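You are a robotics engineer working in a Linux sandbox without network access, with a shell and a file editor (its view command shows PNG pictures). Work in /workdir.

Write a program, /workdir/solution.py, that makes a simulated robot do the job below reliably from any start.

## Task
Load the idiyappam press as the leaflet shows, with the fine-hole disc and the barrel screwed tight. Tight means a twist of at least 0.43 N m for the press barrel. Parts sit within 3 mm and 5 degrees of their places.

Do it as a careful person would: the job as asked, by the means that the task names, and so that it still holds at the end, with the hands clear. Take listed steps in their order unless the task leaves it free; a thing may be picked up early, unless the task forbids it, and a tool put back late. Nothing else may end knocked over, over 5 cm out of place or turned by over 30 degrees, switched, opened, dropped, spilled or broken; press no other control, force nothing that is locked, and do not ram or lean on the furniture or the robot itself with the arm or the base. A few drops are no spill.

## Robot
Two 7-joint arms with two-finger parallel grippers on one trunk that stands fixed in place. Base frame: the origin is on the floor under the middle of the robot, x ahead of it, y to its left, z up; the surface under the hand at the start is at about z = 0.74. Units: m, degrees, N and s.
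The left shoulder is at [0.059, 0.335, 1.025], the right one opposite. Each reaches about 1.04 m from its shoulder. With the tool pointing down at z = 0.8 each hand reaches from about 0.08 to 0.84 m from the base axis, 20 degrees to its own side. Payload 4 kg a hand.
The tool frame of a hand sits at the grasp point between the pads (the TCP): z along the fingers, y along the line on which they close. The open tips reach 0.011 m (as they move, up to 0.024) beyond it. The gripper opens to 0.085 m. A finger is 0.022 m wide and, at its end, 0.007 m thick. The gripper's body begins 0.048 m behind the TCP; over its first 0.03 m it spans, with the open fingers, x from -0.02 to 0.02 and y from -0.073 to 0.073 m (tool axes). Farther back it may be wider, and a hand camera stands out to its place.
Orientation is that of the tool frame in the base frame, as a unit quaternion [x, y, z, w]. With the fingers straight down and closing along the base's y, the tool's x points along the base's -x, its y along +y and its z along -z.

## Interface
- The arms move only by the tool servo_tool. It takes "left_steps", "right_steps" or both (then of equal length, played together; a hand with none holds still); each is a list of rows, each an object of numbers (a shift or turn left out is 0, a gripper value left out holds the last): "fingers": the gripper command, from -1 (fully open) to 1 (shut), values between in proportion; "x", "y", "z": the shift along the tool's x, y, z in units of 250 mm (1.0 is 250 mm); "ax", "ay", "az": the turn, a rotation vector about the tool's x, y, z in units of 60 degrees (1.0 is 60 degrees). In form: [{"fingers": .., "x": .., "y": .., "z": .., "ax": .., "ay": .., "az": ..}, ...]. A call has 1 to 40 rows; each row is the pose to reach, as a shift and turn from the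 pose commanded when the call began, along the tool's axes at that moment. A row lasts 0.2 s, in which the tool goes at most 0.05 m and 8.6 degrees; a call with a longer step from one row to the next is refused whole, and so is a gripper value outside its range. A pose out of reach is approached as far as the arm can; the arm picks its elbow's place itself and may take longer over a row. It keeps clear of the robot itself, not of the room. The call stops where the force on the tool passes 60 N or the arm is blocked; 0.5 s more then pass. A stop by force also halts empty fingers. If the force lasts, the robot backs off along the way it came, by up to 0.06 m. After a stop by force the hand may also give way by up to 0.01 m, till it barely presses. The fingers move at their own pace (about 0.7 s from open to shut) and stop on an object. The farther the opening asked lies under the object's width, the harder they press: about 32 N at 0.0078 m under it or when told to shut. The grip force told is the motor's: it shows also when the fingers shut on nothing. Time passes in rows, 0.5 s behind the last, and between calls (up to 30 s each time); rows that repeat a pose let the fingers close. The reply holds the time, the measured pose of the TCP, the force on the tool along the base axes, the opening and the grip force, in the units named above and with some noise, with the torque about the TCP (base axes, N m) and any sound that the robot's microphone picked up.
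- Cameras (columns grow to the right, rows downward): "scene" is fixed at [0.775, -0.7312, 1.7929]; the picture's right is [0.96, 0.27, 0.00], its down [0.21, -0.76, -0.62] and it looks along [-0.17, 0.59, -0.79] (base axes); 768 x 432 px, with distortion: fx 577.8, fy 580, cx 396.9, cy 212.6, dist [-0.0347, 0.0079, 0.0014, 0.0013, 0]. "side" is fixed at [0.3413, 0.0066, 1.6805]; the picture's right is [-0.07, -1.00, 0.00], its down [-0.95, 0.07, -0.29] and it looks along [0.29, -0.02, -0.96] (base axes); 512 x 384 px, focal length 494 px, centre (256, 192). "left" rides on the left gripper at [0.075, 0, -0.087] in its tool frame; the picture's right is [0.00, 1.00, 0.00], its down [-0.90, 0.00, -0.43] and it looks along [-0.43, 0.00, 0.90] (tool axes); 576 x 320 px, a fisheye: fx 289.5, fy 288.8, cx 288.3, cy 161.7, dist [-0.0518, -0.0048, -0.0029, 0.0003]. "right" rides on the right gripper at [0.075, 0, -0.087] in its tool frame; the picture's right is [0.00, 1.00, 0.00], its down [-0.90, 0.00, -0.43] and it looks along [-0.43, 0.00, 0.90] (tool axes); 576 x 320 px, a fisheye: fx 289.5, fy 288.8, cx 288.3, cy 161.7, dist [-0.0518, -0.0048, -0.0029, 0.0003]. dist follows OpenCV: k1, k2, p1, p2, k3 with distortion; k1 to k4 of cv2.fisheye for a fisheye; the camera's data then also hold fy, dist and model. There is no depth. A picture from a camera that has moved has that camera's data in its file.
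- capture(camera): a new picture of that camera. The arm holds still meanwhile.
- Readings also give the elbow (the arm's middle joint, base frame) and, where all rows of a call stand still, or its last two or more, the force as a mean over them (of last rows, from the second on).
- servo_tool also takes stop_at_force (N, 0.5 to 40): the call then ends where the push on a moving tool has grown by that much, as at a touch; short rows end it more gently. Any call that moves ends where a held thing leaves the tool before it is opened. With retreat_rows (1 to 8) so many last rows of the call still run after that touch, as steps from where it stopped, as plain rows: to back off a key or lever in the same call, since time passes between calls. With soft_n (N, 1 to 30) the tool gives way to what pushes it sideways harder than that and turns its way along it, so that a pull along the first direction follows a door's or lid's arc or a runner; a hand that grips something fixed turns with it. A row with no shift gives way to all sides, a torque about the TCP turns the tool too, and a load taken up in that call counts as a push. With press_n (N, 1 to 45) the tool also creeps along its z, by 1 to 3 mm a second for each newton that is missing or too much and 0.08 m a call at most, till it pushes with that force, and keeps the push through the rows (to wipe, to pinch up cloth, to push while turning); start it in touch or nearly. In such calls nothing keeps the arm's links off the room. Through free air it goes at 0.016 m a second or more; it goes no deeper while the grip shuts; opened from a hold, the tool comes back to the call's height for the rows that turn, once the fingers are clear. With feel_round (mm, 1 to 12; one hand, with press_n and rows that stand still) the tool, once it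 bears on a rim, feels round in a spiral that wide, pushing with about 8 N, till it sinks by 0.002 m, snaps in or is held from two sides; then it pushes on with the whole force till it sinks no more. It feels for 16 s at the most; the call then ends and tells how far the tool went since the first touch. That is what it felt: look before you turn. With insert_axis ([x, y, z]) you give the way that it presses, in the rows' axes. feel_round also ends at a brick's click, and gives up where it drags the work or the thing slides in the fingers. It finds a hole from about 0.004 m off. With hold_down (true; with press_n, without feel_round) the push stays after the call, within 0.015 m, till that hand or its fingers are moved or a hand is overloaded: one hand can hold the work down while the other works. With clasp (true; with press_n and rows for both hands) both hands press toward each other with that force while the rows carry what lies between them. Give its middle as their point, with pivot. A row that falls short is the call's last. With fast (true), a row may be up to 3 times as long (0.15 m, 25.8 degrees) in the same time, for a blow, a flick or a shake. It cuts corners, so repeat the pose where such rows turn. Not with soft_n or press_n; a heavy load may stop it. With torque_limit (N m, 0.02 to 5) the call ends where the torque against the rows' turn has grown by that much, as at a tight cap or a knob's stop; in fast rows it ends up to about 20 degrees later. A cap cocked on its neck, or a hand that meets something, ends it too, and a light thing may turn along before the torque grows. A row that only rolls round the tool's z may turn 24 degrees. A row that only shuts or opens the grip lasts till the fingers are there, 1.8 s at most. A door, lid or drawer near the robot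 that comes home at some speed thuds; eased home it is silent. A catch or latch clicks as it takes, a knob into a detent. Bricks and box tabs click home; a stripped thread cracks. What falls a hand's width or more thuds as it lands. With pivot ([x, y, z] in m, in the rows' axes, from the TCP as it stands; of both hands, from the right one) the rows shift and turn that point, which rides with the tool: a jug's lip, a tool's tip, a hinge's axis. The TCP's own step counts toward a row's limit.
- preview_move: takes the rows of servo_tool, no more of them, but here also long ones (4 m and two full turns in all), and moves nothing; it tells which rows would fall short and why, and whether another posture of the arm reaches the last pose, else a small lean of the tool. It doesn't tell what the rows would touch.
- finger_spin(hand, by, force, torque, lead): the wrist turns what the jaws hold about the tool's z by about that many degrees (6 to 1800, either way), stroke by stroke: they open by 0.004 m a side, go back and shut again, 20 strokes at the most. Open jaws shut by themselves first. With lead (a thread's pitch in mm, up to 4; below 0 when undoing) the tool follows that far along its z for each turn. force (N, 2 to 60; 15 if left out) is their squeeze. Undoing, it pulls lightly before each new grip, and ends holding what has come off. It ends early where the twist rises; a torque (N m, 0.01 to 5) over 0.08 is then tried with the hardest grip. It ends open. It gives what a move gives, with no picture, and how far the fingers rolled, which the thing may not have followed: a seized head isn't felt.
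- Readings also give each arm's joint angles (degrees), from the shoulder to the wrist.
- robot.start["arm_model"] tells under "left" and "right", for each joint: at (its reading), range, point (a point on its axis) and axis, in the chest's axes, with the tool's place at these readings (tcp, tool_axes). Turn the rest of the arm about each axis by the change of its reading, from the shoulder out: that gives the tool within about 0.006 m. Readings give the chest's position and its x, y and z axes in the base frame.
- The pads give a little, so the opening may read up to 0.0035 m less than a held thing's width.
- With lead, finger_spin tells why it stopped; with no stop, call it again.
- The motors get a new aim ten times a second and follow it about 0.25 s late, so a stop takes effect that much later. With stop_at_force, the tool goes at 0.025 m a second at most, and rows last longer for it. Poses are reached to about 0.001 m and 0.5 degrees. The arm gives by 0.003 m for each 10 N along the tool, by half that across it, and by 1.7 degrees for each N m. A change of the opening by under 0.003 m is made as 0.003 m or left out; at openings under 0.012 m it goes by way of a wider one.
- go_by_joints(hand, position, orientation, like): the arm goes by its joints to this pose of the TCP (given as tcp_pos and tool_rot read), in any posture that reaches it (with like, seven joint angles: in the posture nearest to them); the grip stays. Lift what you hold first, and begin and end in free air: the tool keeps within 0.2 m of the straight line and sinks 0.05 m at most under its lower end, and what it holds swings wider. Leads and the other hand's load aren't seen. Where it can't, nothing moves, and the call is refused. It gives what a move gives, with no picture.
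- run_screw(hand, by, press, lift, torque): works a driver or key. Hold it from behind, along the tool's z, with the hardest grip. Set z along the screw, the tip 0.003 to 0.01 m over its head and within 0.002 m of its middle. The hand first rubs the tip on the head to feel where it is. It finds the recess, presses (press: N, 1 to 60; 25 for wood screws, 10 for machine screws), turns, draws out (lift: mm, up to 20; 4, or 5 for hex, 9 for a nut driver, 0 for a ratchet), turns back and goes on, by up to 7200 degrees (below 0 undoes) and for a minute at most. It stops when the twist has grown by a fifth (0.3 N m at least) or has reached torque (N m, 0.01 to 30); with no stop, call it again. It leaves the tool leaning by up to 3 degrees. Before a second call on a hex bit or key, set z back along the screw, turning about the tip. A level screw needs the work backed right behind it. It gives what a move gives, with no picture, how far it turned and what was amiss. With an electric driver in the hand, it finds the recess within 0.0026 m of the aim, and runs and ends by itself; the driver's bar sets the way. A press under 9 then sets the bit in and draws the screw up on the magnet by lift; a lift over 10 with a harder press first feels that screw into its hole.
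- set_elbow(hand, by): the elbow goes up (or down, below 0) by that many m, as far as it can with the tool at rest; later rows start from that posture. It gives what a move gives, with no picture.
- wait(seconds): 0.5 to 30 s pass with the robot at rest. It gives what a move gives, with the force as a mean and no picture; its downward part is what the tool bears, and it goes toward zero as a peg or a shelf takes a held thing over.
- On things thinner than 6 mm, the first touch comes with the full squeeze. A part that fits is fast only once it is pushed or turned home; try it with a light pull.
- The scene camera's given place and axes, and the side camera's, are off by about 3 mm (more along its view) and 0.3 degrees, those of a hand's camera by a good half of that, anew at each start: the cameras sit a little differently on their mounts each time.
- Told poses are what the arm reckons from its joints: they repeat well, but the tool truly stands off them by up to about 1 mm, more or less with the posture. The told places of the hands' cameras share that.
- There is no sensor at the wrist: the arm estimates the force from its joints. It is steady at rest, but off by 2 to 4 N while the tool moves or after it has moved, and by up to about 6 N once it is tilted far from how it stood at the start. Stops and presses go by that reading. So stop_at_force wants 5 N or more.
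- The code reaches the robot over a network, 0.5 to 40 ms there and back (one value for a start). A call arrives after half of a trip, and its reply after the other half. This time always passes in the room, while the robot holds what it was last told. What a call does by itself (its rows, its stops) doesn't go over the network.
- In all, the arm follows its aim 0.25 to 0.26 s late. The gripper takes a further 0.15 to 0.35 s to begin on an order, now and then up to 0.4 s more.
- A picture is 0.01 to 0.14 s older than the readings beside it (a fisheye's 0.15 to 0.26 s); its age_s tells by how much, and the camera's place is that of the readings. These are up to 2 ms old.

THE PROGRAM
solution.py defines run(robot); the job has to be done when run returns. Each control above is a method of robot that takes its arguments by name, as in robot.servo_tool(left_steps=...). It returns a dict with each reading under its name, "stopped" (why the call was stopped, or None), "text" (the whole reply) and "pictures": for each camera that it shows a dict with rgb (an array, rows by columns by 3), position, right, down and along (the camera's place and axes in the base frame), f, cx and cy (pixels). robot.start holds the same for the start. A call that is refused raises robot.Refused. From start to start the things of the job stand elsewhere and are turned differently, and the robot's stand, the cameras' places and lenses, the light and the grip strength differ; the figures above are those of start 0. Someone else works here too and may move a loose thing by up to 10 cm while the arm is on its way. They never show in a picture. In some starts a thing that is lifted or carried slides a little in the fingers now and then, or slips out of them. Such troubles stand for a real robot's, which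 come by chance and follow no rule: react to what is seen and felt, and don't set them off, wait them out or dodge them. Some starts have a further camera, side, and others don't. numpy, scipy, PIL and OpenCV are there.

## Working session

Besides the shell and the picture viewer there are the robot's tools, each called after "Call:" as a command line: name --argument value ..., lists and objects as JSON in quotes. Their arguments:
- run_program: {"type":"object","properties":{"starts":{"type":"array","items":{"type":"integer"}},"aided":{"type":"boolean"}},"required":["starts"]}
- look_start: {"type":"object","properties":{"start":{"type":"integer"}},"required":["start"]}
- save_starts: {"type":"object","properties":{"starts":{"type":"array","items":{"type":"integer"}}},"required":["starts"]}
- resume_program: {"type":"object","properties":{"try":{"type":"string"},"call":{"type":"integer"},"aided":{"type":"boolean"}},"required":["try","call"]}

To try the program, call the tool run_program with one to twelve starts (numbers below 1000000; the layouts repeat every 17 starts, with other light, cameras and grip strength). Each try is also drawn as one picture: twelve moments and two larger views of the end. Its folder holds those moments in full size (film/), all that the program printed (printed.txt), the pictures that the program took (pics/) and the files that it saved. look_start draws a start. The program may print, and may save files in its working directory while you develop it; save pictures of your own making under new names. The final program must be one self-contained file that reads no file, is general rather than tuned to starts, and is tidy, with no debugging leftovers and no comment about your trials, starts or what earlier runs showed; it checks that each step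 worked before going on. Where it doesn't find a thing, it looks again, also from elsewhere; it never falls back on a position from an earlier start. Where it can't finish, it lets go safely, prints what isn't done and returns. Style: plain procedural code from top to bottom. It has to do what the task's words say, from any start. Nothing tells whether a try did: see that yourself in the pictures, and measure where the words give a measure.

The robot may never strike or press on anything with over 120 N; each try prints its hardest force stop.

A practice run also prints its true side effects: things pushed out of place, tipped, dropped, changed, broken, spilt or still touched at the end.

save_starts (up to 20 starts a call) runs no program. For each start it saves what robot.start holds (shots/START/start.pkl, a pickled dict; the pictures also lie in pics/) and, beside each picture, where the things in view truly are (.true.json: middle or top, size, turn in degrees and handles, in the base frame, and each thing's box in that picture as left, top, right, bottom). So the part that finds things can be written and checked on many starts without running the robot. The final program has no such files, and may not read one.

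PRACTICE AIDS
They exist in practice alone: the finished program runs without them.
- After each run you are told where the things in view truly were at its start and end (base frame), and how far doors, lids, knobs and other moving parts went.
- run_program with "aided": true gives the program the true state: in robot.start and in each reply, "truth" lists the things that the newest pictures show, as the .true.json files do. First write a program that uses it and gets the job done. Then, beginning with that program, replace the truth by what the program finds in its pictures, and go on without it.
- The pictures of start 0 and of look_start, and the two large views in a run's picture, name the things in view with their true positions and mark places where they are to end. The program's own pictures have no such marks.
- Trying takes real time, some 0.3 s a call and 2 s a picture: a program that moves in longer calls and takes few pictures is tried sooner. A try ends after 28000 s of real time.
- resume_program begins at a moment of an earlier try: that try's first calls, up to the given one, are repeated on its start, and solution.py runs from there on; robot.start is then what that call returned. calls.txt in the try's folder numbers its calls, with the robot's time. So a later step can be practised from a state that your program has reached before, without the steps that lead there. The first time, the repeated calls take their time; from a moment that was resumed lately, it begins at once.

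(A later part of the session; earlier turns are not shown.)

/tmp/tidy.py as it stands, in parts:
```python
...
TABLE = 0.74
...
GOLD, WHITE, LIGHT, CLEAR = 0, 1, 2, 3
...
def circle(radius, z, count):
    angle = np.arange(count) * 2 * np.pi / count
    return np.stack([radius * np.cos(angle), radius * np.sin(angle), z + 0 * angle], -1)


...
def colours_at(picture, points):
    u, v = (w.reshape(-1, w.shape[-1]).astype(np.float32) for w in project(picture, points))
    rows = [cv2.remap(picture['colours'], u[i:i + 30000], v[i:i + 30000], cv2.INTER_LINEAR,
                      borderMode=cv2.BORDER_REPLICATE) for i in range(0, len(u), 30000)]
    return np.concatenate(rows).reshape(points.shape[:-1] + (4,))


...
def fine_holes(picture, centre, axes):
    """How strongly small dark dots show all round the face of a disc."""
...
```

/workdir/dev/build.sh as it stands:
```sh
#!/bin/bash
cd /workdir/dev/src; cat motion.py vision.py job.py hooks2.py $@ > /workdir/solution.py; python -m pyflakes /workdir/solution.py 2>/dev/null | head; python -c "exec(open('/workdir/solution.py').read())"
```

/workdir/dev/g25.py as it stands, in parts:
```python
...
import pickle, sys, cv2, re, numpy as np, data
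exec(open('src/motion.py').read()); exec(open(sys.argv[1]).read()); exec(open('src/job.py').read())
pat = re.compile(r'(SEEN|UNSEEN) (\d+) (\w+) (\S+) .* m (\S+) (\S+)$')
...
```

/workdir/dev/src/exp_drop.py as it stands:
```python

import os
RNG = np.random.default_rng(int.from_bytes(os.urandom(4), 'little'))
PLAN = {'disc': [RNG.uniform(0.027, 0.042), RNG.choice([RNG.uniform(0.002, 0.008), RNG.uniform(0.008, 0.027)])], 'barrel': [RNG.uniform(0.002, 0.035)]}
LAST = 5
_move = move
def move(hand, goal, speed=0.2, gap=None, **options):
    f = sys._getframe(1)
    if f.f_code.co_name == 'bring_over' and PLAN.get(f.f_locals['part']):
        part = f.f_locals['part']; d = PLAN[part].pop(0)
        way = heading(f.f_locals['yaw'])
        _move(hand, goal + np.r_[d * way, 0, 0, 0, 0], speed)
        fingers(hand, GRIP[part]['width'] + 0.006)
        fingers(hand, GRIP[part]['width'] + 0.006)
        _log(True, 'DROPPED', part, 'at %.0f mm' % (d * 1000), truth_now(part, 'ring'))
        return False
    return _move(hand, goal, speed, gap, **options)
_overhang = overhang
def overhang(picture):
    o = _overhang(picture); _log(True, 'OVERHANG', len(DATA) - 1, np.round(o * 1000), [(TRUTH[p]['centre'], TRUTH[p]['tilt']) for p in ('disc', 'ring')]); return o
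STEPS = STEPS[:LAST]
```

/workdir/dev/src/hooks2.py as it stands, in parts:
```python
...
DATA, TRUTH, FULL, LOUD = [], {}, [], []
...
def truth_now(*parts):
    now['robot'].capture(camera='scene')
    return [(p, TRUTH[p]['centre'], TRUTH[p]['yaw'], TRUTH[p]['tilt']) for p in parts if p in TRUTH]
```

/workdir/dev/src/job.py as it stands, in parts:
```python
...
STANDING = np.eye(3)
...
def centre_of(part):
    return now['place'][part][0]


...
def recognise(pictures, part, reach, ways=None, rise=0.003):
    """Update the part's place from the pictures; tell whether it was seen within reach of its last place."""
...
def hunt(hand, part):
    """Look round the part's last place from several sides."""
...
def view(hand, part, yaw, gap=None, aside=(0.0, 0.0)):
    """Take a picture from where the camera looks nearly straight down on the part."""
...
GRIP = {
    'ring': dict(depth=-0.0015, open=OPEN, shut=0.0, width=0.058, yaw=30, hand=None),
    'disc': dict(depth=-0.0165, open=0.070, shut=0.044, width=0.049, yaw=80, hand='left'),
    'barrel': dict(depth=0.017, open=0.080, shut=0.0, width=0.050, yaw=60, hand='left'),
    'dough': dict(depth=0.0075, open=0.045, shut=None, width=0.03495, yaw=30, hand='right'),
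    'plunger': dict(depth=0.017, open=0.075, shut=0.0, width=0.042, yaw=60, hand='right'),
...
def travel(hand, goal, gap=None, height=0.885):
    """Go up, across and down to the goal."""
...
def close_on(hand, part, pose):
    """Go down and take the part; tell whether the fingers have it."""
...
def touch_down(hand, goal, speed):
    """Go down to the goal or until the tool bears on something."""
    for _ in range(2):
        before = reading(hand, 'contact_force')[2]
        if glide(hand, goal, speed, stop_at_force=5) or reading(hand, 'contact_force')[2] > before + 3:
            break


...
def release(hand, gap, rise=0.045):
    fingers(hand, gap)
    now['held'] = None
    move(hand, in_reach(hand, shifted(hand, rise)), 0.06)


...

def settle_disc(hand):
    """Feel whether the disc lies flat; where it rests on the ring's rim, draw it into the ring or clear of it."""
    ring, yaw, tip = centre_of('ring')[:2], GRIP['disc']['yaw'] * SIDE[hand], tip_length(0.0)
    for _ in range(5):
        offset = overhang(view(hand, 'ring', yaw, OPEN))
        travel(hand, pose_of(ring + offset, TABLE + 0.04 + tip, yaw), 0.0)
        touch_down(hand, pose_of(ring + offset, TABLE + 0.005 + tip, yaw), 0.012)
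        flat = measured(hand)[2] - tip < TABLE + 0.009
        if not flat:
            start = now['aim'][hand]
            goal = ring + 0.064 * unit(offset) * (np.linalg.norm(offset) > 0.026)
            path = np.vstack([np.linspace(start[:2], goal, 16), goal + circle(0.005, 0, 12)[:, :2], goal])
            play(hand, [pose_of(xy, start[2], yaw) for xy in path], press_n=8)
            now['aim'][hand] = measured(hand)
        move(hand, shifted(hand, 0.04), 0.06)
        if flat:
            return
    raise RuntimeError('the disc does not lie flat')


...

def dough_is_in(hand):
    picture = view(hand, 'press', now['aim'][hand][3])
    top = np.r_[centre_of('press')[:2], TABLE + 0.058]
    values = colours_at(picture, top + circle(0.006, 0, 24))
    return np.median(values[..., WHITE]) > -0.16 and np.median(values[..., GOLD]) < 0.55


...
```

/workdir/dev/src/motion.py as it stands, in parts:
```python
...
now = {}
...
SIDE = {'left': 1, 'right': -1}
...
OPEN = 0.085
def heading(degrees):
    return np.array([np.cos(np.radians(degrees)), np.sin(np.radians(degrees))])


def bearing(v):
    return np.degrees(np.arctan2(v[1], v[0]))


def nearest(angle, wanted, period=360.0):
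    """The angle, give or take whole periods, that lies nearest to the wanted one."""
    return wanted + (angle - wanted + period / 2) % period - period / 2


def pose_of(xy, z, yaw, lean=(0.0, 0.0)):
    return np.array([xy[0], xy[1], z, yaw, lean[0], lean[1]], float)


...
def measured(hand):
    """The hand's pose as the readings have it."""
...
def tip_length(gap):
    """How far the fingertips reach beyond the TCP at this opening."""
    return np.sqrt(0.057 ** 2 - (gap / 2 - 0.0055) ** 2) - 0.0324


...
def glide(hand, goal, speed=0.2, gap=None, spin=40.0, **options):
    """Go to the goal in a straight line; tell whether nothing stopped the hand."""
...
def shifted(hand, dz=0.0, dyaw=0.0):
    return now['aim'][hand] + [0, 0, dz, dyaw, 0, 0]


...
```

```bash
cd /workdir/dev; python - <<'E'
s=open('src/job.py').read()
old=s[s.index("def settle_disc(hand):"):s.index("def dough_is_in(hand):")]
new='''def dab_rim(hand, direction, draw):
    """Press the disc's raised edge down on the ring's rim on this side, and draw it inward by so much."""
    ring, yaw, gap = centre_of('ring'), nearest(direction + 90, 120 * SIDE[hand], 180), 0.047
    travel(hand, pose_of(ring, TABLE + 0.04 + tip_length(gap), yaw), gap)
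    touch_down(hand, pose_of(ring, TABLE + 0.018 + tip_length(gap), yaw), 0.008)
    glide(hand, now['aim'][hand] - np.r_[draw * heading(direction), 0.0005, 0, 0, 0], 0.01)
    move(hand, shifted(hand, 0.02), 0.03)


def draw_ring_away(hand, direction):
    """Slide the ring from under a disc that leans on this side of it."""
    pose = pose_of(centre_of('ring'), TABLE + 0.0235, nearest(direction, 120 * SIDE[hand], 180))
    travel(hand, pose_of(pose, pose[2] + 0.04, pose[3]), OPEN)
    if close_on(hand, 'ring', pose):
        move(hand, pose + np.r_[-0.025 * heading(direction), 0.001, 0, 0, 0], 0.03)
        centre_of('ring')[:2] = now['aim'][hand][:2]
    release(hand, OPEN)


def seat_feels_clear(hand):
    """Whether the shut fingertips get down to just over the seat in the ring's middle."""
    ring, yaw, tip = centre_of('ring'), now['aim'][hand][3], tip_length(0.0)
    travel(hand, pose_of(ring, TABLE + 0.035 + tip, yaw), 0.0)
    touch_down(hand, pose_of(ring, TABLE + 0.008 + tip, yaw), 0.015)
    clear = measured(hand)[2] - tip < TABLE + 0.012
    move(hand, shifted(hand, 0.03), 0.06)
    return clear


def disc_is_in(hand):
    """Whether the disc lies flat in the ring; one that rests on the rim is first helped in or off."""
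    yaw = GRIP['disc']['yaw'] * SIDE[hand]
    for attempt in range(14):
        centre_of('ring')[2] = TABLE + 0.011
        picture = view(hand, 'ring', yaw, OPEN)
        seen = recognise([picture], 'ring', 0.015, rise=0.0)
        offset = overhang(picture)
        distance = np.linalg.norm(offset)
        if 0 < distance < 0.03:
            dab_rim(hand, bearing(offset), min(distance, 0.008))
        elif not seen:
            hunt(hand, 'ring')
        elif distance:
            draw_ring_away(hand, bearing(offset))
        elif not seat_feels_clear(hand):
            dab_rim(hand, yaw + 50 * attempt, 0.0)
        else:
            seat = np.r_[centre_of('ring')[:2], TABLE + 0.005]
            golden = np.median(colours_at(picture, seat + circle(0.01, 0, 24))[..., GOLD]) > 0.4
            return golden and fine_holes(picture, seat, STANDING) > 0.12
    raise RuntimeError('the disc does not lie flat')


'''
s=s.replace(old,new)
open('src/job.py','w').write(s)
s=open('src/exp_drop.py').read()
s=s.replace(", 'barrel': [RNG.uniform(0.002, 0.035)]}","}").replace("LAST = 5","LAST = 4").replace("RNG.choice([RNG.uniform(0.002, 0.008), RNG.uniform(0.008, 0.027)])","RNG.choice([RNG.uniform(0.007, 0.011), RNG.uniform(0.011, 0.027)])")
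s=s.replace("[(TRUTH[p]['centre'], TRUTH[p]['tilt']) for p in ('disc', 'ring')]","'d', np.round(1000 * np.subtract(TRUTH['disc']['centre'], TRUTH['ring']['centre'])), 'tilt', TRUTH['disc']['tilt'], 'ring err', np.round(1000 * (centre_of('ring') - TRUTH['ring']['centre']))")
s=s.replace("truth_now(part, 'ring'))","truth_now(part)[0][1:])")
open('src/exp_drop.py','w').write(s)
E
./build.sh exp_drop.py
```

```text
(no output)
```

Call:
run_program --starts '[1049,1050,1051,1052,1053,1054,1055,1056,1057,1058]' --aided true

```text
start 1049: the program ran to its end; ended at 555 s after 440 calls; force stops 0; side effects: none; picture: runs/066_start1049/film.png
truly, at the start (base frame, m): press ring middle [0.665, -0.065, 0.751], turned -92.0 degrees; fine-hole disc middle [0.602, 0.174, 0.757], turned -103.0 degrees; dough roll middle [0.582, -0.245, 0.77], turned -74.0 degrees; press plunger middle [0.689, -0.255, 0.795], turned -74.0 degrees; press barrel middle [0.705, 0.151, 0.791], turned -103.0 degrees; slot disc middle [0.587, 0.106, 0.757], turned -103.0 degrees; star disc middle [0.618, 0.243, 0.757], turned -103.0 degrees; blue tray middle [0.656, 0.162, 0.748], turned -103.0 degrees; green tray middle [0.646, -0.268, 0.745], turned -74.0 degrees
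truly, at the end (base frame, m): press ring middle [0.445, -0.024, 0.751], turned -91.0 degrees; fine-hole disc middle [0.446, -0.022, 0.755], turned -16.0 degrees; dough roll middle [0.582, -0.245, 0.77], turned -74.0 degrees; press plunger middle [0.689, -0.255, 0.795], turned -74.0 degrees; press barrel middle [0.705, 0.151, 0.791], turned -103.0 degrees; star disc middle [0.618, 0.243, 0.757], turned -103.0 degrees; green tray middle [0.646, -0.268, 0.745], turned -74.0 degrees; slot disc middle [0.587, 0.106, 0.757], turned -103.0 degrees; blue tray middle [0.656, 0.162, 0.748], turned -103.0 degrees
  25.9 call 18 hunt right ring from pick<set_ring
DROPPED disc at 31 mm ([0.463, 0.054, 0.741], -74.0, 0)
 116.9 call 109 put_down left disc from load<load_disc
LOST 38 disc gap 0.0551 {'centre': [0.463, 0.054, 0.741], 'tilt': 0}
OVERHANG 39 [10. 45.] d [ 12.  55. -10.] tilt 0 ring err [-0.  1.  0.]
OVERHANG 40 [0. 0.] d [ 18.  79. -10.] tilt 0 ring err [0. 2. 0.]
 144.2 call 130 hunt left disc from load<load_disc
 160.6 call 146 pinch_up_disc left from close_on<pick<load<load_disc
!171 l shift_held<carry<bring_over<insert stopped in row 5 (left hand): the held thing left the tool; the comman []
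LOST 46 disc gap 0.0444 {'centre': [0.463, 0.054, 0.741], 'tilt': 0}
 171.2 call 154 put_down left disc from load<load_disc
 174.1 call 156 hunt left disc from load<load_disc
 184.4 call 167 pinch_up_disc left from close_on<pick<load<load_disc
!200 l shift_held<bring_over<insert<load stopped in row 1 (left hand): the held thing left the tool; the comman []
LOST 56 disc gap 0.0425 {'centre': [0.451, 0.06, 0.741], 'tilt': 0}
 200.3 call 184 put_down left disc from load<load_disc
 203.2 call 186 hunt left disc from load<load_disc
 215.8 call 199 pinch_up_disc left from close_on<pick<load<load_disc
DROPPED disc at 19 mm ([0.449, -0.007, 0.763], -16.0, 0)
 235.2 call 219 put_down left disc from load<load_disc
LOST 67 disc gap 0.0555 {'centre': [0.449, -0.007, 0.763], 'tilt': 0}
OVERHANG 68 [ 3. 20.] d [ 4. 18. 12.] tilt 0 ring err [1. 1. 0.]
OVERHANG 69 [ 3. 14.] d [ 3. 13. 12.] tilt 0 ring err [1. 2. 0.]
OVERHANG 70 [0. 0.] d [1. 3. 4.] tilt 25 ring err [1. 2. 0.]
OVERHANG 71 [0. 0.] d [1. 3. 4.] tilt 25 ring err [1. 2. 0.]
OVERHANG 72 [0. 0.] d [1. 3. 4.] tilt 25 ring err [0. 1. 0.]
OVERHANG 73 [0. 0.] d [2. 2. 4.] tilt 25 ring err [1. 1. 0.]
OVERHANG 74 [0. 0.] d [2. 2. 4.] tilt 25 ring err [1. 1. 0.]
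OVERHANG 75 [0. 0.] d [2. 2. 4.] tilt 25 ring err [1. 1. 0.]
OVERHANG 76 [0. 0.] d [1. 2. 4.] tilt 25 ring err [1. 1. 0.]
OVERHANG 77 [0. 0.] d [2. 2. 4.] tilt 25 ring err [2. 1. 0.]
OVERHANG 78 [0. 0.] d [2. 2. 4.] tilt 25 ring err [1. 1. 0.]
OVERHANG 79 [0. 0.] d [2. 3. 4.] tilt 25 ring err [1. 1. 0.]
OVERHANG 80 [0. 0.] d [2. 3. 4.] tilt 25 ring err [1. 1. 0.]
OVERHANG 81 [0. 0.] d [1. 3. 4.] tilt 25 ring err [1. 2. 0.]
Stopped: the disc does not lie flat. Not done: laying the fine-hole disc in the ring.
END 555 s, 440 calls, 82 pictures

start 1050: the program ran to its end; ended at 536 s after 405 calls; force stops 0; side effects: none; picture: runs/066_start1050/film.png
truly, at the start (base frame, m): press ring middle [0.633, -0.03, 0.751], turned -75.0 degrees; fine-hole disc middle [0.604, 0.21, 0.757], turned -94.0 degrees; dough roll middle [0.607, -0.187, 0.77], turned -99.0 degrees; press plunger middle [0.699, -0.242, 0.795], turned -99.0 degrees; press barrel middle [0.709, 0.202, 0.791], turned -94.0 degrees; slot disc middle [0.599, 0.14, 0.757], turned -94.0 degrees; green tray middle [0.655, -0.235, 0.745], turned -99.0 degrees; star disc middle [0.61, 0.28, 0.757], turned -94.0 degrees; blue tray middle [0.659, 0.206, 0.748], turned -94.0 degrees
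truly, at the end (base frame, m): press ring middle [0.533, -0.029, 0.751], turned -72.0 degrees; fine-hole disc middle [0.534, -0.025, 0.755], turned -101.0 degrees; dough roll middle [0.607, -0.187, 0.77], turned -99.0 degrees; press plunger middle [0.699, -0.242, 0.795], turned -99.0 degrees; press barrel middle [0.709, 0.202, 0.791], turned -94.0 degrees; star disc middle [0.61, 0.28, 0.757], turned -94.0 degrees; slot disc middle [0.599, 0.14, 0.757], turned -94.0 degrees; green tray middle [0.655, -0.235, 0.745], turned -99.0 degrees; blue tray middle [0.659, 0.206, 0.748], turned -94.0 degrees
DROPPED disc at 36 mm ([0.456, 0.048, 0.753], -59.0, 29)
 108.7 call 95 put_down left disc from load<load_disc
LOST 34 disc gap 0.0553 {'centre': [0.456, 0.048, 0.753], 'tilt': 29}
OVERHANG 35 [ 5. 38.] d [ 6. 49.  2.] tilt 29 ring err [ 0. -0.  0.]
OVERHANG 36 [0. 0.] d [  8.  74. -10.] tilt 0 ring err [1. 0. 0.]
 136.6 call 116 hunt left disc from load<load_disc
 157.0 call 135 pinch_up_disc left from close_on<pick<load<load_disc
 172.5 call 151 hunt left ring from bring_over<insert<load<load_disc
DROPPED disc at 10 mm ([0.529, -0.025, 0.755], -110.0, 36)
 194.0 call 173 put_down left disc from load<load_disc
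LOST 55 disc gap 0.0553 {'centre': [0.529, -0.025, 0.755], 'tilt': 36}
OVERHANG 56 [0. 0.] d [0. 4. 4.] tilt 36 ring err [1. 1. 0.]
OVERHANG 57 [0. 0.] d [1. 4. 4.] tilt 35 ring err [1. 1. 0.]
OVERHANG 58 [0. 0.] d [1. 3. 4.] tilt 34 ring err [2. 0. 0.]
OVERHANG 59 [0. 0.] d [1. 4. 4.] tilt 34 ring err [1. 1. 0.]
OVERHANG 60 [0. 0.] d [1. 4. 4.] tilt 35 ring err [1. 0. 0.]
OVERHANG 61 [0. 0.] d [1. 4. 4.] tilt 35 ring err [2. 2. 0.]
OVERHANG 62 [0. 0.] d [1. 4. 4.] tilt 34 ring err [1. 0. 0.]
OVERHANG 63 [0. 0.] d [1. 4. 4.] tilt 34 ring err [0. 1. 0.]
OVERHANG 64 [0. 0.] d [1. 4. 4.] tilt 34 ring err [1. 1. 0.]
OVERHANG 65 [0. 0.] d [1. 4. 4.] tilt 34 ring err [0. 0. 0.]
OVERHANG 66 [0. 0.] d [1. 3. 4.] tilt 34 ring err [1. 1. 0.]
OVERHANG 67 [0. 0.] d [1. 4. 4.] tilt 34 ring err [0. 2. 0.]
OVERHANG 68 [0. 0.] d [1. 3. 4.] tilt 34 ring err [0. 0. 0.]
OVERHANG 69 [0. 0.] d [1. 4. 4.] tilt 33 ring err [0. 0. 0.]
Stopped: the disc does not lie flat. Not done: laying the fine-hole disc in the ring.
END 536 s, 405 calls, 70 pictures

start 1051: the program ran to its end; ended at 560 s after 434 calls; force stops 0; side effects: none; picture: runs/066_start1051/film.png
truly, at the start (base frame, m): press ring middle [0.694, 0.087, 0.751], turned -105.0 degrees; fine-hole disc middle [0.645, 0.326, 0.757], turned -97.0 degrees; dough roll middle [0.65, -0.096, 0.77], turned -81.0 degrees; press plunger middle [0.756, -0.12, 0.795], turned -81.0 degrees; press barrel middle [0.749, 0.313, 0.791], turned -97.0 degrees; green tray middle [0.711, -0.127, 0.745], turned -81.0 degrees; slot disc middle [0.636, 0.257, 0.757], turned -97.0 degrees; star disc middle [0.654, 0.395, 0.757], turned -97.0 degrees; blue tray middle [0.7, 0.319, 0.748], turned -97.0 degrees
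truly, at the end (base frame, m): press ring middle [0.441, -0.019, 0.751], turned -104.0 degrees; fine-hole disc middle [0.441, -0.016, 0.755], turned -100.0 degrees; dough roll middle [0.65, -0.096, 0.77], turned -81.0 degrees; press plunger middle [0.756, -0.12, 0.795], turned -81.0 degrees; press barrel middle [0.749, 0.313, 0.791], turned -97.0 degrees; slot disc middle [0.636, 0.257, 0.757], turned -97.0 degrees; star disc middle [0.654, 0.395, 0.757], turned -97.0 degrees; blue tray middle [0.7, 0.319, 0.748], turned -97.0 degrees; green tray middle [0.711, -0.127, 0.745], turned -81.0 degrees
  95.5 call 76 hunt left disc from find<pick<load<load_disc
DROPPED disc at 42 mm ([0.461, 0.043, 0.753], -67.0, 29)
 132.8 call 117 put_down left disc from load<load_disc
LOST 41 disc gap 0.0547 {'centre': [0.461, 0.043, 0.753], 'tilt': 29}
OVERHANG 42 [ 9. 35.] d [13. 47.  2.] tilt 29 ring err [1. 2. 0.]
OVERHANG 43 [0. 0.] d [ 20.  72. -10.] tilt 0 ring err [1. 1. 0.]
 159.7 call 138 hunt left disc from load<load_disc
 178.3 call 155 pinch_up_disc left from close_on<pick<load<load_disc
!191 l shift_held<carry<bring_over<insert stopped in row 4 (left hand): the held thing left the tool; the comman []
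LOST 51 disc gap 0.0442 {'centre': [0.456, 0.055, 0.741], 'tilt': 0}
 191.3 call 167 put_down left disc from load<load_disc
 194.2 call 169 hunt left disc from load<load_disc
 208.9 call 184 pinch_up_disc left from close_on<pick<load<load_disc
DROPPED disc at 10 mm ([0.444, -0.021, 0.761], -95.0, 38)
 227.9 call 204 put_down left disc from load<load_disc
LOST 62 disc gap 0.0547 {'centre': [0.444, -0.021, 0.761], 'tilt': 38}
OVERHANG 63 [0. 0.] d [ 2.  7. 10.] tilt 38 ring err [1. 3. 0.]
OVERHANG 64 [0. 0.] d [0. 3. 5.] tilt 33 ring err [1. 2. 0.]
OVERHANG 65 [0. 0.] d [1. 4. 4.] tilt 32 ring err [1. 2. 0.]
OVERHANG 66 [0. 0.] d [0. 3. 4.] tilt 29 ring err [1. 2. 0.]
OVERHANG 67 [0. 0.] d [1. 4. 4.] tilt 29 ring err [1. 2. 0.]
OVERHANG 68 [0. 0.] d [1. 3. 4.] tilt 30 ring err [1. 1. 0.]
OVERHANG 69 [0. 0.] d [0. 3. 4.] tilt 29 ring err [0. 2. 0.]
OVERHANG 70 [0. 0.] d [1. 4. 4.] tilt 29 ring err [1. 2. 0.]
OVERHANG 71 [0. 0.] d [0. 3. 4.] tilt 29 ring err [1. 1. 0.]
OVERHANG 72 [0. 0.] d [0. 4. 4.] tilt 29 ring err [2. 2. 0.]
OVERHANG 73 [0. 0.] d [0. 3. 4.] tilt 29 ring err [1. 2. 0.]
OVERHANG 74 [0. 0.] d [0. 3. 4.] tilt 29 ring err [1. 2. 0.]
OVERHANG 75 [0. 0.] d [0. 3. 4.] tilt 29 ring err [1. 2. 0.]
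OVERHANG 76 [0. 0.] d [0. 3. 4.] tilt 29 ring err [1. 1. 0.]
Stopped: the disc does not lie flat. Not done: laying the fine-hole disc in the ring.
END 560 s, 434 calls, 77 pictures

start 1052: the program ran to its end; ended at 532 s after 399 calls; force stops 0; side effects: none; picture: runs/066_start1052/film.png
truly, at the start (base frame, m): press ring middle [0.684, 0.081, 0.751], turned -100.0 degrees; fine-hole disc middle [0.645, 0.327, 0.757], turned -95.0 degrees; dough roll middle [0.642, -0.075, 0.77], turned -87.0 degrees; press plunger middle [0.744, -0.109, 0.795], turned -87.0 degrees; press barrel middle [0.749, 0.318, 0.791], turned -95.0 degrees; slot disc middle [0.639, 0.257, 0.757], turned -95.0 degrees; star disc middle [0.651, 0.396, 0.757], turned -95.0 degrees; blue tray middle [0.699, 0.322, 0.748], turned -95.0 degrees
truly, at the end (base frame, m): press ring middle [0.441, -0.023, 0.751], turned -99.0 degrees; fine-hole disc middle [0.441, -0.019, 0.755], turned -9.0 degrees; dough roll middle [0.642, -0.075, 0.77], turned -87.0 degrees; press plunger middle [0.744, -0.109, 0.795], turned -87.0 degrees; press barrel middle [0.749, 0.318, 0.791], turned -95.0 degrees; slot disc middle [0.639, 0.257, 0.757], turned -95.0 degrees; star disc middle [0.651, 0.396, 0.757], turned -95.0 degrees; blue tray middle [0.699, 0.322, 0.748], turned -95.0 degrees; green tray middle [0.699, -0.112, 0.745], turned -87.0 degrees
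DROPPED disc at 37 mm ([0.459, 0.049, 0.752], -52.0, 28)
 134.4 call 105 put_down left disc from load<load_disc
LOST 37 disc gap 0.0554 {'centre': [0.459, 0.049, 0.752], 'tilt': 28}
OVERHANG 38 [ 7. 37.] d [ 9. 50.  1.] tilt 28 ring err [-1.  0.  0.]
OVERHANG 39 [0. 0.] d [ 13.  76. -10.] tilt 0 ring err [-1.  0.  0.]
 160.7 call 126 hunt left disc from load<load_disc
 174.0 call 139 pinch_up_disc left from close_on<pick<load<load_disc
!184 l shift_held<carry<bring_over<insert stopped in row 2 (left hand): the held thing left the tool; the comman []
LOST 45 disc gap 0.0429 {'centre': [0.459, 0.049, 0.741], 'tilt': 0}
 184.4 call 147 put_down left disc from load<load_disc
 187.7 call 149 hunt left disc from load<load_disc
 196.6 call 160 pinch_up_disc left from close_on<pick<load<load_disc
DROPPED disc at 24 mm ([0.45, -0.002, 0.763], -3.0, 0)
 217.1 call 180 put_down left disc from load<load_disc
LOST 56 disc gap 0.0554 {'centre': [0.45, -0.002, 0.763], 'tilt': 0}
OVERHANG 57 [ 5. 23.] d [ 5. 23. 12.] tilt 0 ring err [-1.  1.  0.]
OVERHANG 58 [ 3. 20.] d [ 4. 19. 12.] tilt 0 ring err [-1.  0.  0.]
OVERHANG 59 [ 3. 14.] d [ 3. 14. 12.] tilt 0 ring err [-1.  1.  0.]
OVERHANG 60 [0. 0.] d [1. 3. 4.] tilt 34 ring err [-1.  0.  0.]
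OVERHANG 61 [0. 0.] d [0. 4. 4.] tilt 35 ring err [-1.  1.  0.]
OVERHANG 62 [0. 0.] d [1. 4. 4.] tilt 35 ring err [-1.  1.  0.]
OVERHANG 63 [0. 0.] d [0. 4. 4.] tilt 35 ring err [-1.  0.  0.]
OVERHANG 64 [0. 0.] d [0. 4. 4.] tilt 35 ring err [-1.  1.  0.]
OVERHANG 65 [0. 0.] d [1. 4. 4.] tilt 35 ring err [-1.  1.  0.]
OVERHANG 66 [0. 0.] d [1. 4. 4.] tilt 35 ring err [-1.  1.  0.]
OVERHANG 67 [0. 0.] d [0. 3. 4.] tilt 35 ring err [-1.  1.  0.]
OVERHANG 68 [0. 0.] d [0. 4. 4.] tilt 35 ring err [-1.  1.  0.]
OVERHANG 69 [0. 0.] d [1. 4. 4.] tilt 35 ring err [-1.  1.  0.]
OVERHANG 70 [0. 0.] d [1. 4. 4.] tilt 35 ring err [-1.  1.  0.]
Stopped: the disc does not lie flat. Not done: laying the fine-hole disc in the ring.
END 532 s, 399 calls, 71 pictures

start 1053: the program ran to its end; ended at 511 s after 386 calls; force stops 0; side effects: none; picture: runs/066_start1053/film.png
truly, at the start (base frame, m): press ring middle [0.568, 0.011, 0.751], turned -83.0 degrees; fine-hole disc middle [0.552, 0.23, 0.757], turned -87.0 degrees; dough roll middle [0.564, -0.14, 0.77], turned -93.0 degrees; press plunger middle [0.661, -0.186, 0.795], turned -93.0 degrees; press barrel middle [0.657, 0.236, 0.791], turned -87.0 degrees; green tray middle [0.617, -0.183, 0.745], turned -93.0 degrees; slot disc middle [0.556, 0.16, 0.757], turned -87.0 degrees; star disc middle [0.549, 0.3, 0.757], turned -87.0 degrees; blue tray middle [0.607, 0.233, 0.748], turned -87.0 degrees; leaflet middle [0.854, 0.028, 0.873], turned -92.0 degrees
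truly, at the end (base frame, m): press ring middle [0.451, -0.023, 0.751], turned -81.0 degrees; fine-hole disc middle [0.453, -0.019, 0.755], turned -110.0 degrees; dough roll middle [0.564, -0.14, 0.77], turned -93.0 degrees; press plunger middle [0.661, -0.186, 0.795], turned -93.0 degrees; press barrel middle [0.657, 0.236, 0.791], turned -87.0 degrees; star disc middle [0.549, 0.3, 0.757], turned -87.0 degrees; slot disc middle [0.556, 0.16, 0.757], turned -87.0 degrees; blue tray middle [0.607, 0.233, 0.748], turned -87.0 degrees; green tray middle [0.617, -0.183, 0.745], turned -93.0 degrees
DROPPED disc at 42 mm ([0.455, 0.052, 0.752], -46.0, 27)
 110.4 call 95 put_down left disc from load<load_disc
LOST 32 disc gap 0.0547 {'centre': [0.455, 0.052, 0.752], 'tilt': 27}
OVERHANG 33 [ 2. 40.] d [ 4. 51.  1.] tilt 27 ring err [1. 0. 0.]
OVERHANG 34 [0. 0.] d [  4.  78. -10.] tilt 0 ring err [0. 0. 0.]
 136.7 call 116 hunt left disc from load<load_disc
 154.7 call 133 pinch_up_disc left from close_on<pick<load<load_disc
DROPPED disc at 10 mm ([0.452, -0.02, 0.755], -113.0, 34)
 175.2 call 153 put_down left disc from load<load_disc
LOST 45 disc gap 0.0547 {'centre': [0.452, -0.02, 0.755], 'tilt': 34}
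OVERHANG 46 [0. 0.] d [1. 4. 4.] tilt 34 ring err [0. 1. 0.]
OVERHANG 47 [0. 0.] d [2. 3. 4.] tilt 34 ring err [1. 0. 0.]
OVERHANG 48 [0. 0.] d [1. 3. 4.] tilt 34 ring err [1. 0. 0.]
OVERHANG 49 [0. 0.] d [1. 4. 4.] tilt 34 ring err [0. 1. 0.]
OVERHANG 50 [0. 0.] d [1. 3. 4.] tilt 34 ring err [ 0. -0.  0.]
OVERHANG 51 [0. 0.] d [1. 3. 4.] tilt 34 ring err [1. 0. 0.]
OVERHANG 52 [0. 0.] d [2. 3. 4.] tilt 34 ring err [1. 0. 0.]
OVERHANG 53 [0. 0.] d [2. 4. 4.] tilt 34 ring err [1. 0. 0.]
OVERHANG 54 [0. 0.] d [2. 4. 4.] tilt 34 ring err [1. 1. 0.]
OVERHANG 55 [0. 0.] d [1. 4. 4.] tilt 34 ring err [1. 1. 0.]
OVERHANG 56 [0. 0.] d [1. 4. 4.] tilt 34 ring err [1. 1. 0.]
OVERHANG 57 [0. 0.] d [1. 4. 4.] tilt 34 ring err [1. 1. 0.]
OVERHANG 58 [0. 0.] d [1. 3. 4.] tilt 33 ring err [0. 0. 0.]
OVERHANG 59 [0. 0.] d [1. 4. 4.] tilt 33 ring err [1. 1. 0.]
Stopped: the disc does not lie flat. Not done: laying the fine-hole disc in the ring.
END 511 s, 386 calls, 60 pictures

start 1054: the program ran to its end; ended at 514 s after 400 calls; force stops 0; side effects: none; picture: runs/066_start1054/film.png
truly, at the start (base frame, m): press ring middle [0.661, 0.002, 0.751], turned -84.0 degrees; fine-hole disc middle [0.603, 0.219, 0.757], turned -95.0 degrees; dough roll middle [0.621, -0.192, 0.77], turned -91.0 degrees; press plunger middle [0.72, -0.233, 0.795], turned -91.0 degrees; press barrel middle [0.707, 0.21, 0.791], turned -95.0 degrees; green tray middle [0.675, -0.232, 0.745], turned -91.0 degrees; star disc middle [0.609, 0.289, 0.757], turned -95.0 degrees; slot disc middle [0.597, 0.149, 0.757], turned -95.0 degrees; blue tray middle [0.657, 0.214, 0.748], turned -95.0 degrees
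truly, at the end (base frame, m): press ring middle [0.445, -0.029, 0.751], turned -84.0 degrees; fine-hole disc middle [0.445, -0.026, 0.755], turned -116.0 degrees; dough roll middle [0.621, -0.192, 0.77], turned -91.0 degrees; press plunger middle [0.72, -0.233, 0.795], turned -91.0 degrees; press barrel middle [0.707, 0.21, 0.791], turned -95.0 degrees; star disc middle [0.609, 0.289, 0.757], turned -95.0 degrees; slot disc middle [0.597, 0.149, 0.757], turned -95.0 degrees; blue tray middle [0.657, 0.214, 0.748], turned -95.0 degrees; green tray middle [0.675, -0.232, 0.745], turned -91.0 degrees
  27.4 call 19 hunt left ring from pick<set_ring
!104 l shift_held<carry<bring_over<insert stopped in row 3 (left hand): the held thing left the tool; the comman []
LOST 30 disc gap 0.0445 {'centre': [0.603, 0.218, 0.757], 'tilt': 0}
 104.5 call 89 put_down left disc from load<load_disc
 107.4 call 91 hunt left disc from load<load_disc
DROPPED disc at 31 mm ([0.458, 0.049, 0.753], -56.0, 30)
 135.5 call 125 put_down left disc from load<load_disc
LOST 44 disc gap 0.0555 {'centre': [0.458, 0.049, 0.753], 'tilt': 30}
OVERHANG 45 [ 4. 36.] d [ 6. 47.  2.] tilt 30 ring err [-0. -1.  0.]
OVERHANG 46 [0. 0.] d [  9.  72. -10.] tilt 0 ring err [-0. -1.  0.]
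 162.9 call 146 hunt left disc from load<load_disc
 180.9 call 163 pinch_up_disc left from close_on<pick<load<load_disc
DROPPED disc at 20 mm ([0.452, -0.007, 0.763], -122.0, 0)
 201.4 call 183 put_down left disc from load<load_disc
LOST 57 disc gap 0.0553 {'centre': [0.452, -0.007, 0.763], 'tilt': 0}
OVERHANG 58 [ 3. 18.] d [ 3. 16. 12.] tilt 0 ring err [ 0. -1.  0.]
OVERHANG 59 [ 2. 12.] d [ 2. 12. 12.] tilt 0 ring err [1. 1. 0.]
OVERHANG 60 [0. 0.] d [1. 3. 4.] tilt 33 ring err [ 0. -1.  0.]
OVERHANG 61 [0. 0.] d [1. 4. 4.] tilt 32 ring err [0. 0. 0.]
OVERHANG 62 [0. 0.] d [1. 3. 4.] tilt 29 ring err [ 0. -1.  0.]
OVERHANG 63 [0. 0.] d [1. 3. 4.] tilt 28 ring err [1. 0. 0.]
OVERHANG 64 [0. 0.] d [1. 4. 4.] tilt 29 ring err [ 0. -0.  0.]
OVERHANG 65 [0. 0.] d [1. 4. 4.] tilt 29 ring err [-0. -0.  0.]
OVERHANG 66 [0. 0.] d [1. 3. 4.] tilt 30 ring err [ 1. -1.  0.]
OVERHANG 67 [0. 0.] d [1. 4. 4.] tilt 29 ring err [ 0. -0.  0.]
OVERHANG 68 [0. 0.] d [0. 3. 4.] tilt 29 ring err [ 1. -0.  0.]
OVERHANG 69 [0. 0.] d [1. 4. 4.] tilt 29 ring err [1. 0. 0.]
OVERHANG 70 [0. 0.] d [0. 4. 4.] tilt 29 ring err [0. 1. 0.]
OVERHANG 71 [0. 0.] d [1. 4. 4.] tilt 29 ring err [0. 1. 0.]
Stopped: the disc does not lie flat. Not done: laying the fine-hole disc in the ring.
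END 514 s, 400 calls, 72 pictures

start 1055: the program ran to its end; ended at 544 s after 418 calls; force stops 0; side effects: none; picture: runs/066_start1055/film.png
truly, at the start (base frame, m): press ring middle [0.598, -0.039, 0.751], turned -112.0 degrees; fine-hole disc middle [0.551, 0.213, 0.757], turned -95.0 degrees; dough roll middle [0.561, -0.189, 0.77], turned -102.0 degrees; press plunger middle [0.65, -0.248, 0.795], turned -102.0 degrees; press barrel middle [0.656, 0.203, 0.791], turned -95.0 degrees; green tray middle [0.606, -0.239, 0.745], turned -102.0 degrees; slot disc middle [0.545, 0.143, 0.757], turned -95.0 degrees; star disc middle [0.557, 0.282, 0.757], turned -95.0 degrees; blue tray middle [0.606, 0.208, 0.748], turned -95.0 degrees; leaflet middle [0.856, -0.051, 0.873], turned -91.0 degrees
truly, at the end (base frame, m): press ring middle [0.439, -0.02, 0.751], turned -104.0 degrees; fine-hole disc middle [0.44, -0.016, 0.755], turned -85.0 degrees; dough roll middle [0.561, -0.189, 0.77], turned -102.0 degrees; press plunger middle [0.65, -0.248, 0.795], turned -102.0 degrees; press barrel middle [0.656, 0.203, 0.791], turned -95.0 degrees; star disc middle [0.557, 0.282, 0.757], turned -95.0 degrees; slot disc middle [0.545, 0.143, 0.757], turned -95.0 degrees; green tray middle [0.606, -0.239, 0.745], turned -102.0 degrees; blue tray middle [0.606, 0.208, 0.748], turned -95.0 degrees
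DROPPED disc at 35 mm ([0.449, 0.05, 0.753], -61.0, 28)
 112.1 call 100 put_down left disc from load<load_disc
LOST 34 disc gap 0.0555 {'centre': [0.449, 0.05, 0.753], 'tilt': 28}
OVERHANG 35 [ 1. 38.] d [ 1. 50.  2.] tilt 28 ring err [-2. -1.  0.]
OVERHANG 36 [0. 0.] d [  3.  75. -10.] tilt 0 ring err [-1. -1.  0.]
 139.6 call 121 hunt left disc from load<load_disc
 157.4 call 137 pinch_up_disc left from close_on<pick<load<load_disc
!168 l shift_held<carry<bring_over<insert stopped in row 3 (left hand): the held thing left the tool; the comman []
LOST 42 disc gap 0.0437 {'centre': [0.449, 0.051, 0.741], 'tilt': 0}
 167.8 call 145 put_down left disc from load<load_disc
 170.9 call 147 hunt left disc from load<load_disc
 189.3 call 163 pinch_up_disc left from close_on<pick<load<load_disc
DROPPED disc at 8 mm ([0.447, -0.021, 0.755], -91.0, 36)
 208.7 call 183 put_down left disc from load<load_disc
LOST 53 disc gap 0.0555 {'centre': [0.447, -0.021, 0.755], 'tilt': 36}
OVERHANG 54 [0. 0.] d [1. 4. 4.] tilt 36 ring err [-2. -0.  0.]
OVERHANG 55 [0. 0.] d [1. 3. 4.] tilt 35 ring err [-2. -0.  0.]
OVERHANG 56 [0. 0.] d [2. 4. 4.] tilt 35 ring err [-2. -0.  0.]
OVERHANG 57 [0. 0.] d [1. 3. 4.] tilt 35 ring err [-2. -1.  0.]
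OVERHANG 58 [0. 0.] d [1. 3. 4.] tilt 35 ring err [-2. -1.  0.]
OVERHANG 59 [0. 0.] d [2. 3. 4.] tilt 35 ring err [-1. -1.  0.]
OVERHANG 60 [0. 0.] d [2. 3. 4.] tilt 35 ring err [-1. -1.  0.]
OVERHANG 61 [0. 0.] d [1. 3. 4.] tilt 35 ring err [-1. -1.  0.]
OVERHANG 62 [0. 0.] d [1. 4. 4.] tilt 35 ring err [-1. -0.  0.]
OVERHANG 63 [0. 0.] d [1. 4. 4.] tilt 35 ring err [-1.  0.  0.]
OVERHANG 64 [0. 0.] d [1. 3. 4.] tilt 35 ring err [-2. -0.  0.]
OVERHANG 65 [0. 0.] d [1. 4. 4.] tilt 35 ring err [-1.  0.  0.]
OVERHANG 66 [0. 0.] d [1. 3. 4.] tilt 35 ring err [-1. -1.  0.]
OVERHANG 67 [0. 0.] d [1. 3. 4.] tilt 35 ring err [-2. -1.  0.]
Stopped: the disc does not lie flat. Not done: laying the fine-hole disc in the ring.
END 544 s, 418 calls, 68 pictures

start 1056: the program ran to its end; ended at 511 s after 385 calls; force stops 0; side effects: none; picture: runs/066_start1056/film.png
truly, at the start (base frame, m): press ring middle [0.597, 0.052, 0.751], turned -105.0 degrees; fine-hole disc middle [0.566, 0.242, 0.757], turned -91.0 degrees; dough roll middle [0.559, -0.142, 0.77], turned -92.0 degrees; press plunger middle [0.657, -0.186, 0.795], turned -92.0 degrees; press barrel middle [0.671, 0.24, 0.791], turned -91.0 degrees; green tray middle [0.612, -0.184, 0.745], turned -92.0 degrees; star disc middle [0.567, 0.312, 0.757], turned -91.0 degrees; slot disc middle [0.564, 0.172, 0.757], turned -91.0 degrees; blue tray middle [0.621, 0.241, 0.748], turned -91.0 degrees
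truly, at the end (base frame, m): press ring middle [0.445, -0.028, 0.751], turned -101.0 degrees; fine-hole disc middle [0.446, -0.025, 0.755], turned 3.0 degrees; dough roll middle [0.559, -0.142, 0.77], turned -92.0 degrees; press plunger middle [0.657, -0.186, 0.795], turned -92.0 degrees; press barrel middle [0.671, 0.24, 0.791], turned -91.0 degrees; star disc middle [0.567, 0.312, 0.757], turned -91.0 degrees; slot disc middle [0.564, 0.172, 0.757], turned -91.0 degrees; blue tray middle [0.621, 0.241, 0.748], turned -91.0 degrees; green tray middle [0.612, -0.184, 0.745], turned -92.0 degrees
DROPPED disc at 41 mm ([0.461, 0.05, 0.752], -57.0, 27)
 114.5 call 99 put_down left disc from load<load_disc
LOST 34 disc gap 0.0556 {'centre': [0.461, 0.05, 0.752], 'tilt': 27}
OVERHANG 35 [ 6. 40.] d [ 9. 50.  1.] tilt 27 ring err [-1. -1.  0.]
OVERHANG 36 [0. 0.] d [ 14.  78. -10.] tilt 0 ring err [-1. -0.  0.]
 141.6 call 120 hunt left disc from load<load_disc
 159.2 call 136 pinch_up_disc left from close_on<pick<load<load_disc
DROPPED disc at 10 mm ([0.449, -0.021, 0.755], 3.0, 35)
 180.0 call 156 put_down left disc from load<load_disc
LOST 47 disc gap 0.0549 {'centre': [0.449, -0.021, 0.755], 'tilt': 35}
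OVERHANG 48 [0. 0.] d [1. 4. 4.] tilt 35 ring err [-1. -0.  0.]
OVERHANG 49 [0. 0.] d [1. 3. 4.] tilt 36 ring err [ 0. -1.  0.]
OVERHANG 50 [0. 0.] d [1. 3. 4.] tilt 36 ring err [ 0. -0.  0.]
OVERHANG 51 [0. 0.] d [1. 4. 4.] tilt 36 ring err [0. 0. 0.]
OVERHANG 52 [0. 0.] d [1. 3. 4.] tilt 36 ring err [-0. -1.  0.]
OVERHANG 53 [0. 0.] d [0. 3. 4.] tilt 36 ring err [-0. -1.  0.]
OVERHANG 54 [0. 0.] d [1. 3. 4.] tilt 36 ring err [-1. -1.  0.]
OVERHANG 55 [0. 0.] d [1. 4. 4.] tilt 36 ring err [-0. -1.  0.]
OVERHANG 56 [0. 0.] d [1. 3. 5.] tilt 37 ring err [ 0. -1.  0.]
OVERHANG 57 [0. 0.] d [1. 3. 4.] tilt 35 ring err [-1. -1.  0.]
OVERHANG 58 [0. 0.] d [1. 4. 4.] tilt 35 ring err [-1. -1.  0.]
OVERHANG 59 [0. 0.] d [1. 4. 4.] tilt 36 ring err [-0. -0.  0.]
OVERHANG 60 [0. 0.] d [0. 4. 4.] tilt 35 ring err [-1. -0.  0.]
OVERHANG 61 [0. 0.] d [1. 4. 4.] tilt 35 ring err [-0. -0.  0.]
Stopped: the disc does not lie flat. Not done: laying the fine-hole disc in the ring.
END 511 s, 385 calls, 62 pictures

start 1057: the program ran to its end; ended at 498 s after 382 calls; force stops 0; side effects: none; picture: runs/066_start1057/film.png
truly, at the start (base frame, m): press ring middle [0.652, -0.071, 0.751], turned -88.0 degrees; fine-hole disc middle [0.593, 0.16, 0.757], turned -88.0 degrees; dough roll middle [0.603, -0.259, 0.77], turned -95.0 degrees; press plunger middle [0.699, -0.308, 0.795], turned -95.0 degrees; press barrel middle [0.698, 0.163, 0.791], turned -88.0 degrees; star disc middle [0.59, 0.23, 0.757], turned -88.0 degrees; slot disc middle [0.595, 0.09, 0.757], turned -88.0 degrees; green tray middle [0.654, -0.304, 0.745], turned -95.0 degrees; blue tray middle [0.648, 0.162, 0.748], turned -88.0 degrees
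truly, at the end (base frame, m): press ring middle [0.447, -0.029, 0.751], turned -79.0 degrees; fine-hole disc middle [0.447, -0.025, 0.755], turned -44.0 degrees; dough roll middle [0.603, -0.259, 0.77], turned -95.0 degrees; press plunger middle [0.699, -0.308, 0.795], turned -95.0 degrees; press barrel middle [0.698, 0.163, 0.791], turned -88.0 degrees; star disc middle [0.59, 0.23, 0.757], turned -88.0 degrees; green tray middle [0.654, -0.304, 0.745], turned -95.0 degrees; blue tray middle [0.648, 0.162, 0.748], turned -88.0 degrees; slot disc middle [0.595, 0.09, 0.757], turned -88.0 degrees
  28.3 call 18 hunt right ring from pick<set_ring
DROPPED disc at 37 mm ([0.452, 0.047, 0.753], -54.0, 29)
 117.1 call 105 put_down left disc from load<load_disc
LOST 37 disc gap 0.0557 {'centre': [0.452, 0.047, 0.753], 'tilt': 29}
OVERHANG 38 [ 1. 36.] d [ 2. 47.  2.] tilt 29 ring err [-1. -1.  0.]
OVERHANG 39 [0. 0.] d [  4.  72. -10.] tilt 0 ring err [-1. -1.  0.]
 146.7 call 128 hunt left disc from load<load_disc
 163.3 call 144 pinch_up_disc left from close_on<pick<load<load_disc
DROPPED disc at 21 mm ([0.452, -0.007, 0.763], -48.0, 0)
 182.7 call 164 put_down left disc from load<load_disc
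LOST 50 disc gap 0.0557 {'centre': [0.452, -0.007, 0.763], 'tilt': 0}
OVERHANG 51 [ 3. 20.] d [ 3. 18. 12.] tilt 0 ring err [-1. -1.  0.]
OVERHANG 52 [ 3. 16.] d [ 3. 14. 12.] tilt 0 ring err [ 0. -0.  0.]
OVERHANG 53 [ 2. 12.] d [ 2. 11. 12.] tilt 0 ring err [-1. -0.  0.]
OVERHANG 54 [0. 0.] d [0. 4. 4.] tilt 29 ring err [-0. -0.  0.]
OVERHANG 55 [0. 0.] d [1. 3. 4.] tilt 29 ring err [-0. -1.  0.]
OVERHANG 56 [0. 0.] d [0. 3. 4.] tilt 29 ring err [-0. -0.  0.]
OVERHANG 57 [0. 0.] d [0. 3. 4.] tilt 29 ring err [-1. -1.  0.]
OVERHANG 58 [0. 0.] d [0. 3. 4.] tilt 29 ring err [ 0. -1.  0.]
OVERHANG 59 [0. 0.] d [0. 3. 4.] tilt 29 ring err [0. 1. 0.]
OVERHANG 60 [0. 0.] d [0. 4. 4.] tilt 29 ring err [-0. -1.  0.]
OVERHANG 61 [0. 0.] d [0. 3. 4.] tilt 29 ring err [-0. -1.  0.]
OVERHANG 62 [0. 0.] d [0. 3. 4.] tilt 29 ring err [-1. -1.  0.]
OVERHANG 63 [0. 0.] d [0. 3. 4.] tilt 29 ring err [0. 0. 0.]
OVERHANG 64 [0. 0.] d [0. 4. 4.] tilt 29 ring err [-0. -0.  0.]
Stopped: the disc does not lie flat. Not done: laying the fine-hole disc in the ring.
END 498 s, 382 calls, 65 pictures

start 1058: the program ran to its end; ended at 533 s after 406 calls; force stops 0; side effects: none; picture: runs/066_start1058/film.png
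truly, at the start (base frame, m): press ring middle [0.645, 0.004, 0.751], turned -89.0 degrees; fine-hole disc middle [0.602, 0.178, 0.757], turned -80.0 degrees; dough roll middle [0.603, -0.19, 0.77], turned -88.0 degrees; press plunger middle [0.704, -0.226, 0.795], turned -88.0 degrees; press barrel middle [0.705, 0.196, 0.791], turned -80.0 degrees; star disc middle [0.59, 0.247, 0.757], turned -80.0 degrees; slot disc middle [0.614, 0.109, 0.757], turned -80.0 degrees; blue tray middle [0.656, 0.187, 0.748], turned -80.0 degrees; green tray middle [0.659, -0.228, 0.745], turned -88.0 degrees
truly, at the end (base frame, m): press ring middle [0.444, -0.024, 0.751], turned -89.0 degrees; fine-hole disc middle [0.445, -0.021, 0.755], turned -76.0 degrees; dough roll middle [0.603, -0.19, 0.77], turned -88.0 degrees; press plunger middle [0.704, -0.226, 0.795], turned -88.0 degrees; press barrel middle [0.705, 0.196, 0.791], turned -80.0 degrees; star disc middle [0.59, 0.247, 0.757], turned -80.0 degrees; green tray middle [0.659, -0.228, 0.745], turned -88.0 degrees; blue tray middle [0.656, 0.187, 0.748], turned -80.0 degrees; slot disc middle [0.614, 0.109, 0.757], turned -80.0 degrees
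DROPPED disc at 32 mm ([0.465, 0.058, 0.741], -56.0, 0)
 113.1 call 99 put_down left disc from load<load_disc
LOST 33 disc gap 0.0555 {'centre': [0.465, 0.058, 0.741], 'tilt': 0}
OVERHANG 34 [11. 47.] d [ 14.  56. -10.] tilt 0 ring err [-0.  0.  0.]
OVERHANG 35 [0. 0.] d [ 20.  80. -10.] tilt 0 ring err [0. 1. 0.]
 140.2 call 120 hunt left disc from load<load_disc
 156.4 call 136 pinch_up_disc left from close_on<pick<load<load_disc
 169.1 call 143 hunt left disc from pick<load<load_disc
 179.7 call 155 pinch_up_disc left from close_on<pick<load<load_disc
DROPPED disc at 11 mm ([0.445, -0.019, 0.755], -75.0, 32)
 199.3 call 175 put_down left disc from load<load_disc
LOST 50 disc gap 0.0553 {'centre': [0.445, -0.019, 0.755], 'tilt': 32}
OVERHANG 51 [0. 0.] d [0. 3. 4.] tilt 32 ring err [-1. -0.  0.]
OVERHANG 52 [0. 0.] d [0. 3. 4.] tilt 29 ring err [-0.  1.  0.]
OVERHANG 53 [0. 0.] d [0. 3. 4.] tilt 29 ring err [-1. -0.  0.]
OVERHANG 54 [0. 0.] d [0. 3. 4.] tilt 29 ring err [-0.  0.  0.]
OVERHANG 55 [0. 0.] d [0. 3. 4.] tilt 29 ring err [-1.  0.  0.]
OVERHANG 56 [0. 0.] d [0. 3. 4.] tilt 29 ring err [-1.  1.  0.]
OVERHANG 57 [0. 0.] d [0. 3. 4.] tilt 29 ring err [-1. -0.  0.]
OVERHANG 58 [0. 0.] d [0. 3. 4.] tilt 29 ring err [-1.  1.  0.]
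OVERHANG 59 [0. 0.] d [1. 3. 4.] tilt 29 ring err [0. 1. 0.]
OVERHANG 60 [0. 0.] d [1. 4. 4.] tilt 29 ring err [-0.  1.  0.]
OVERHANG 61 [0. 0.] d [1. 3. 4.] tilt 29 ring err [-0. -0.  0.]
OVERHANG 62 [0. 0.] d [1. 3. 4.] tilt 29 ring err [-0.  0.  0.]
OVERHANG 63 [0. 0.] d [1. 3. 4.] tilt 29 ring err [-1. -0.  0.]
OVERHANG 64 [0. 0.] d [1. 3. 4.] tilt 29 ring err [-0. -0.  0.]
Stopped: the disc does not lie flat. Not done: laying the fine-hole disc in the ring.
END 533 s, 406 calls, 65 pictures
```

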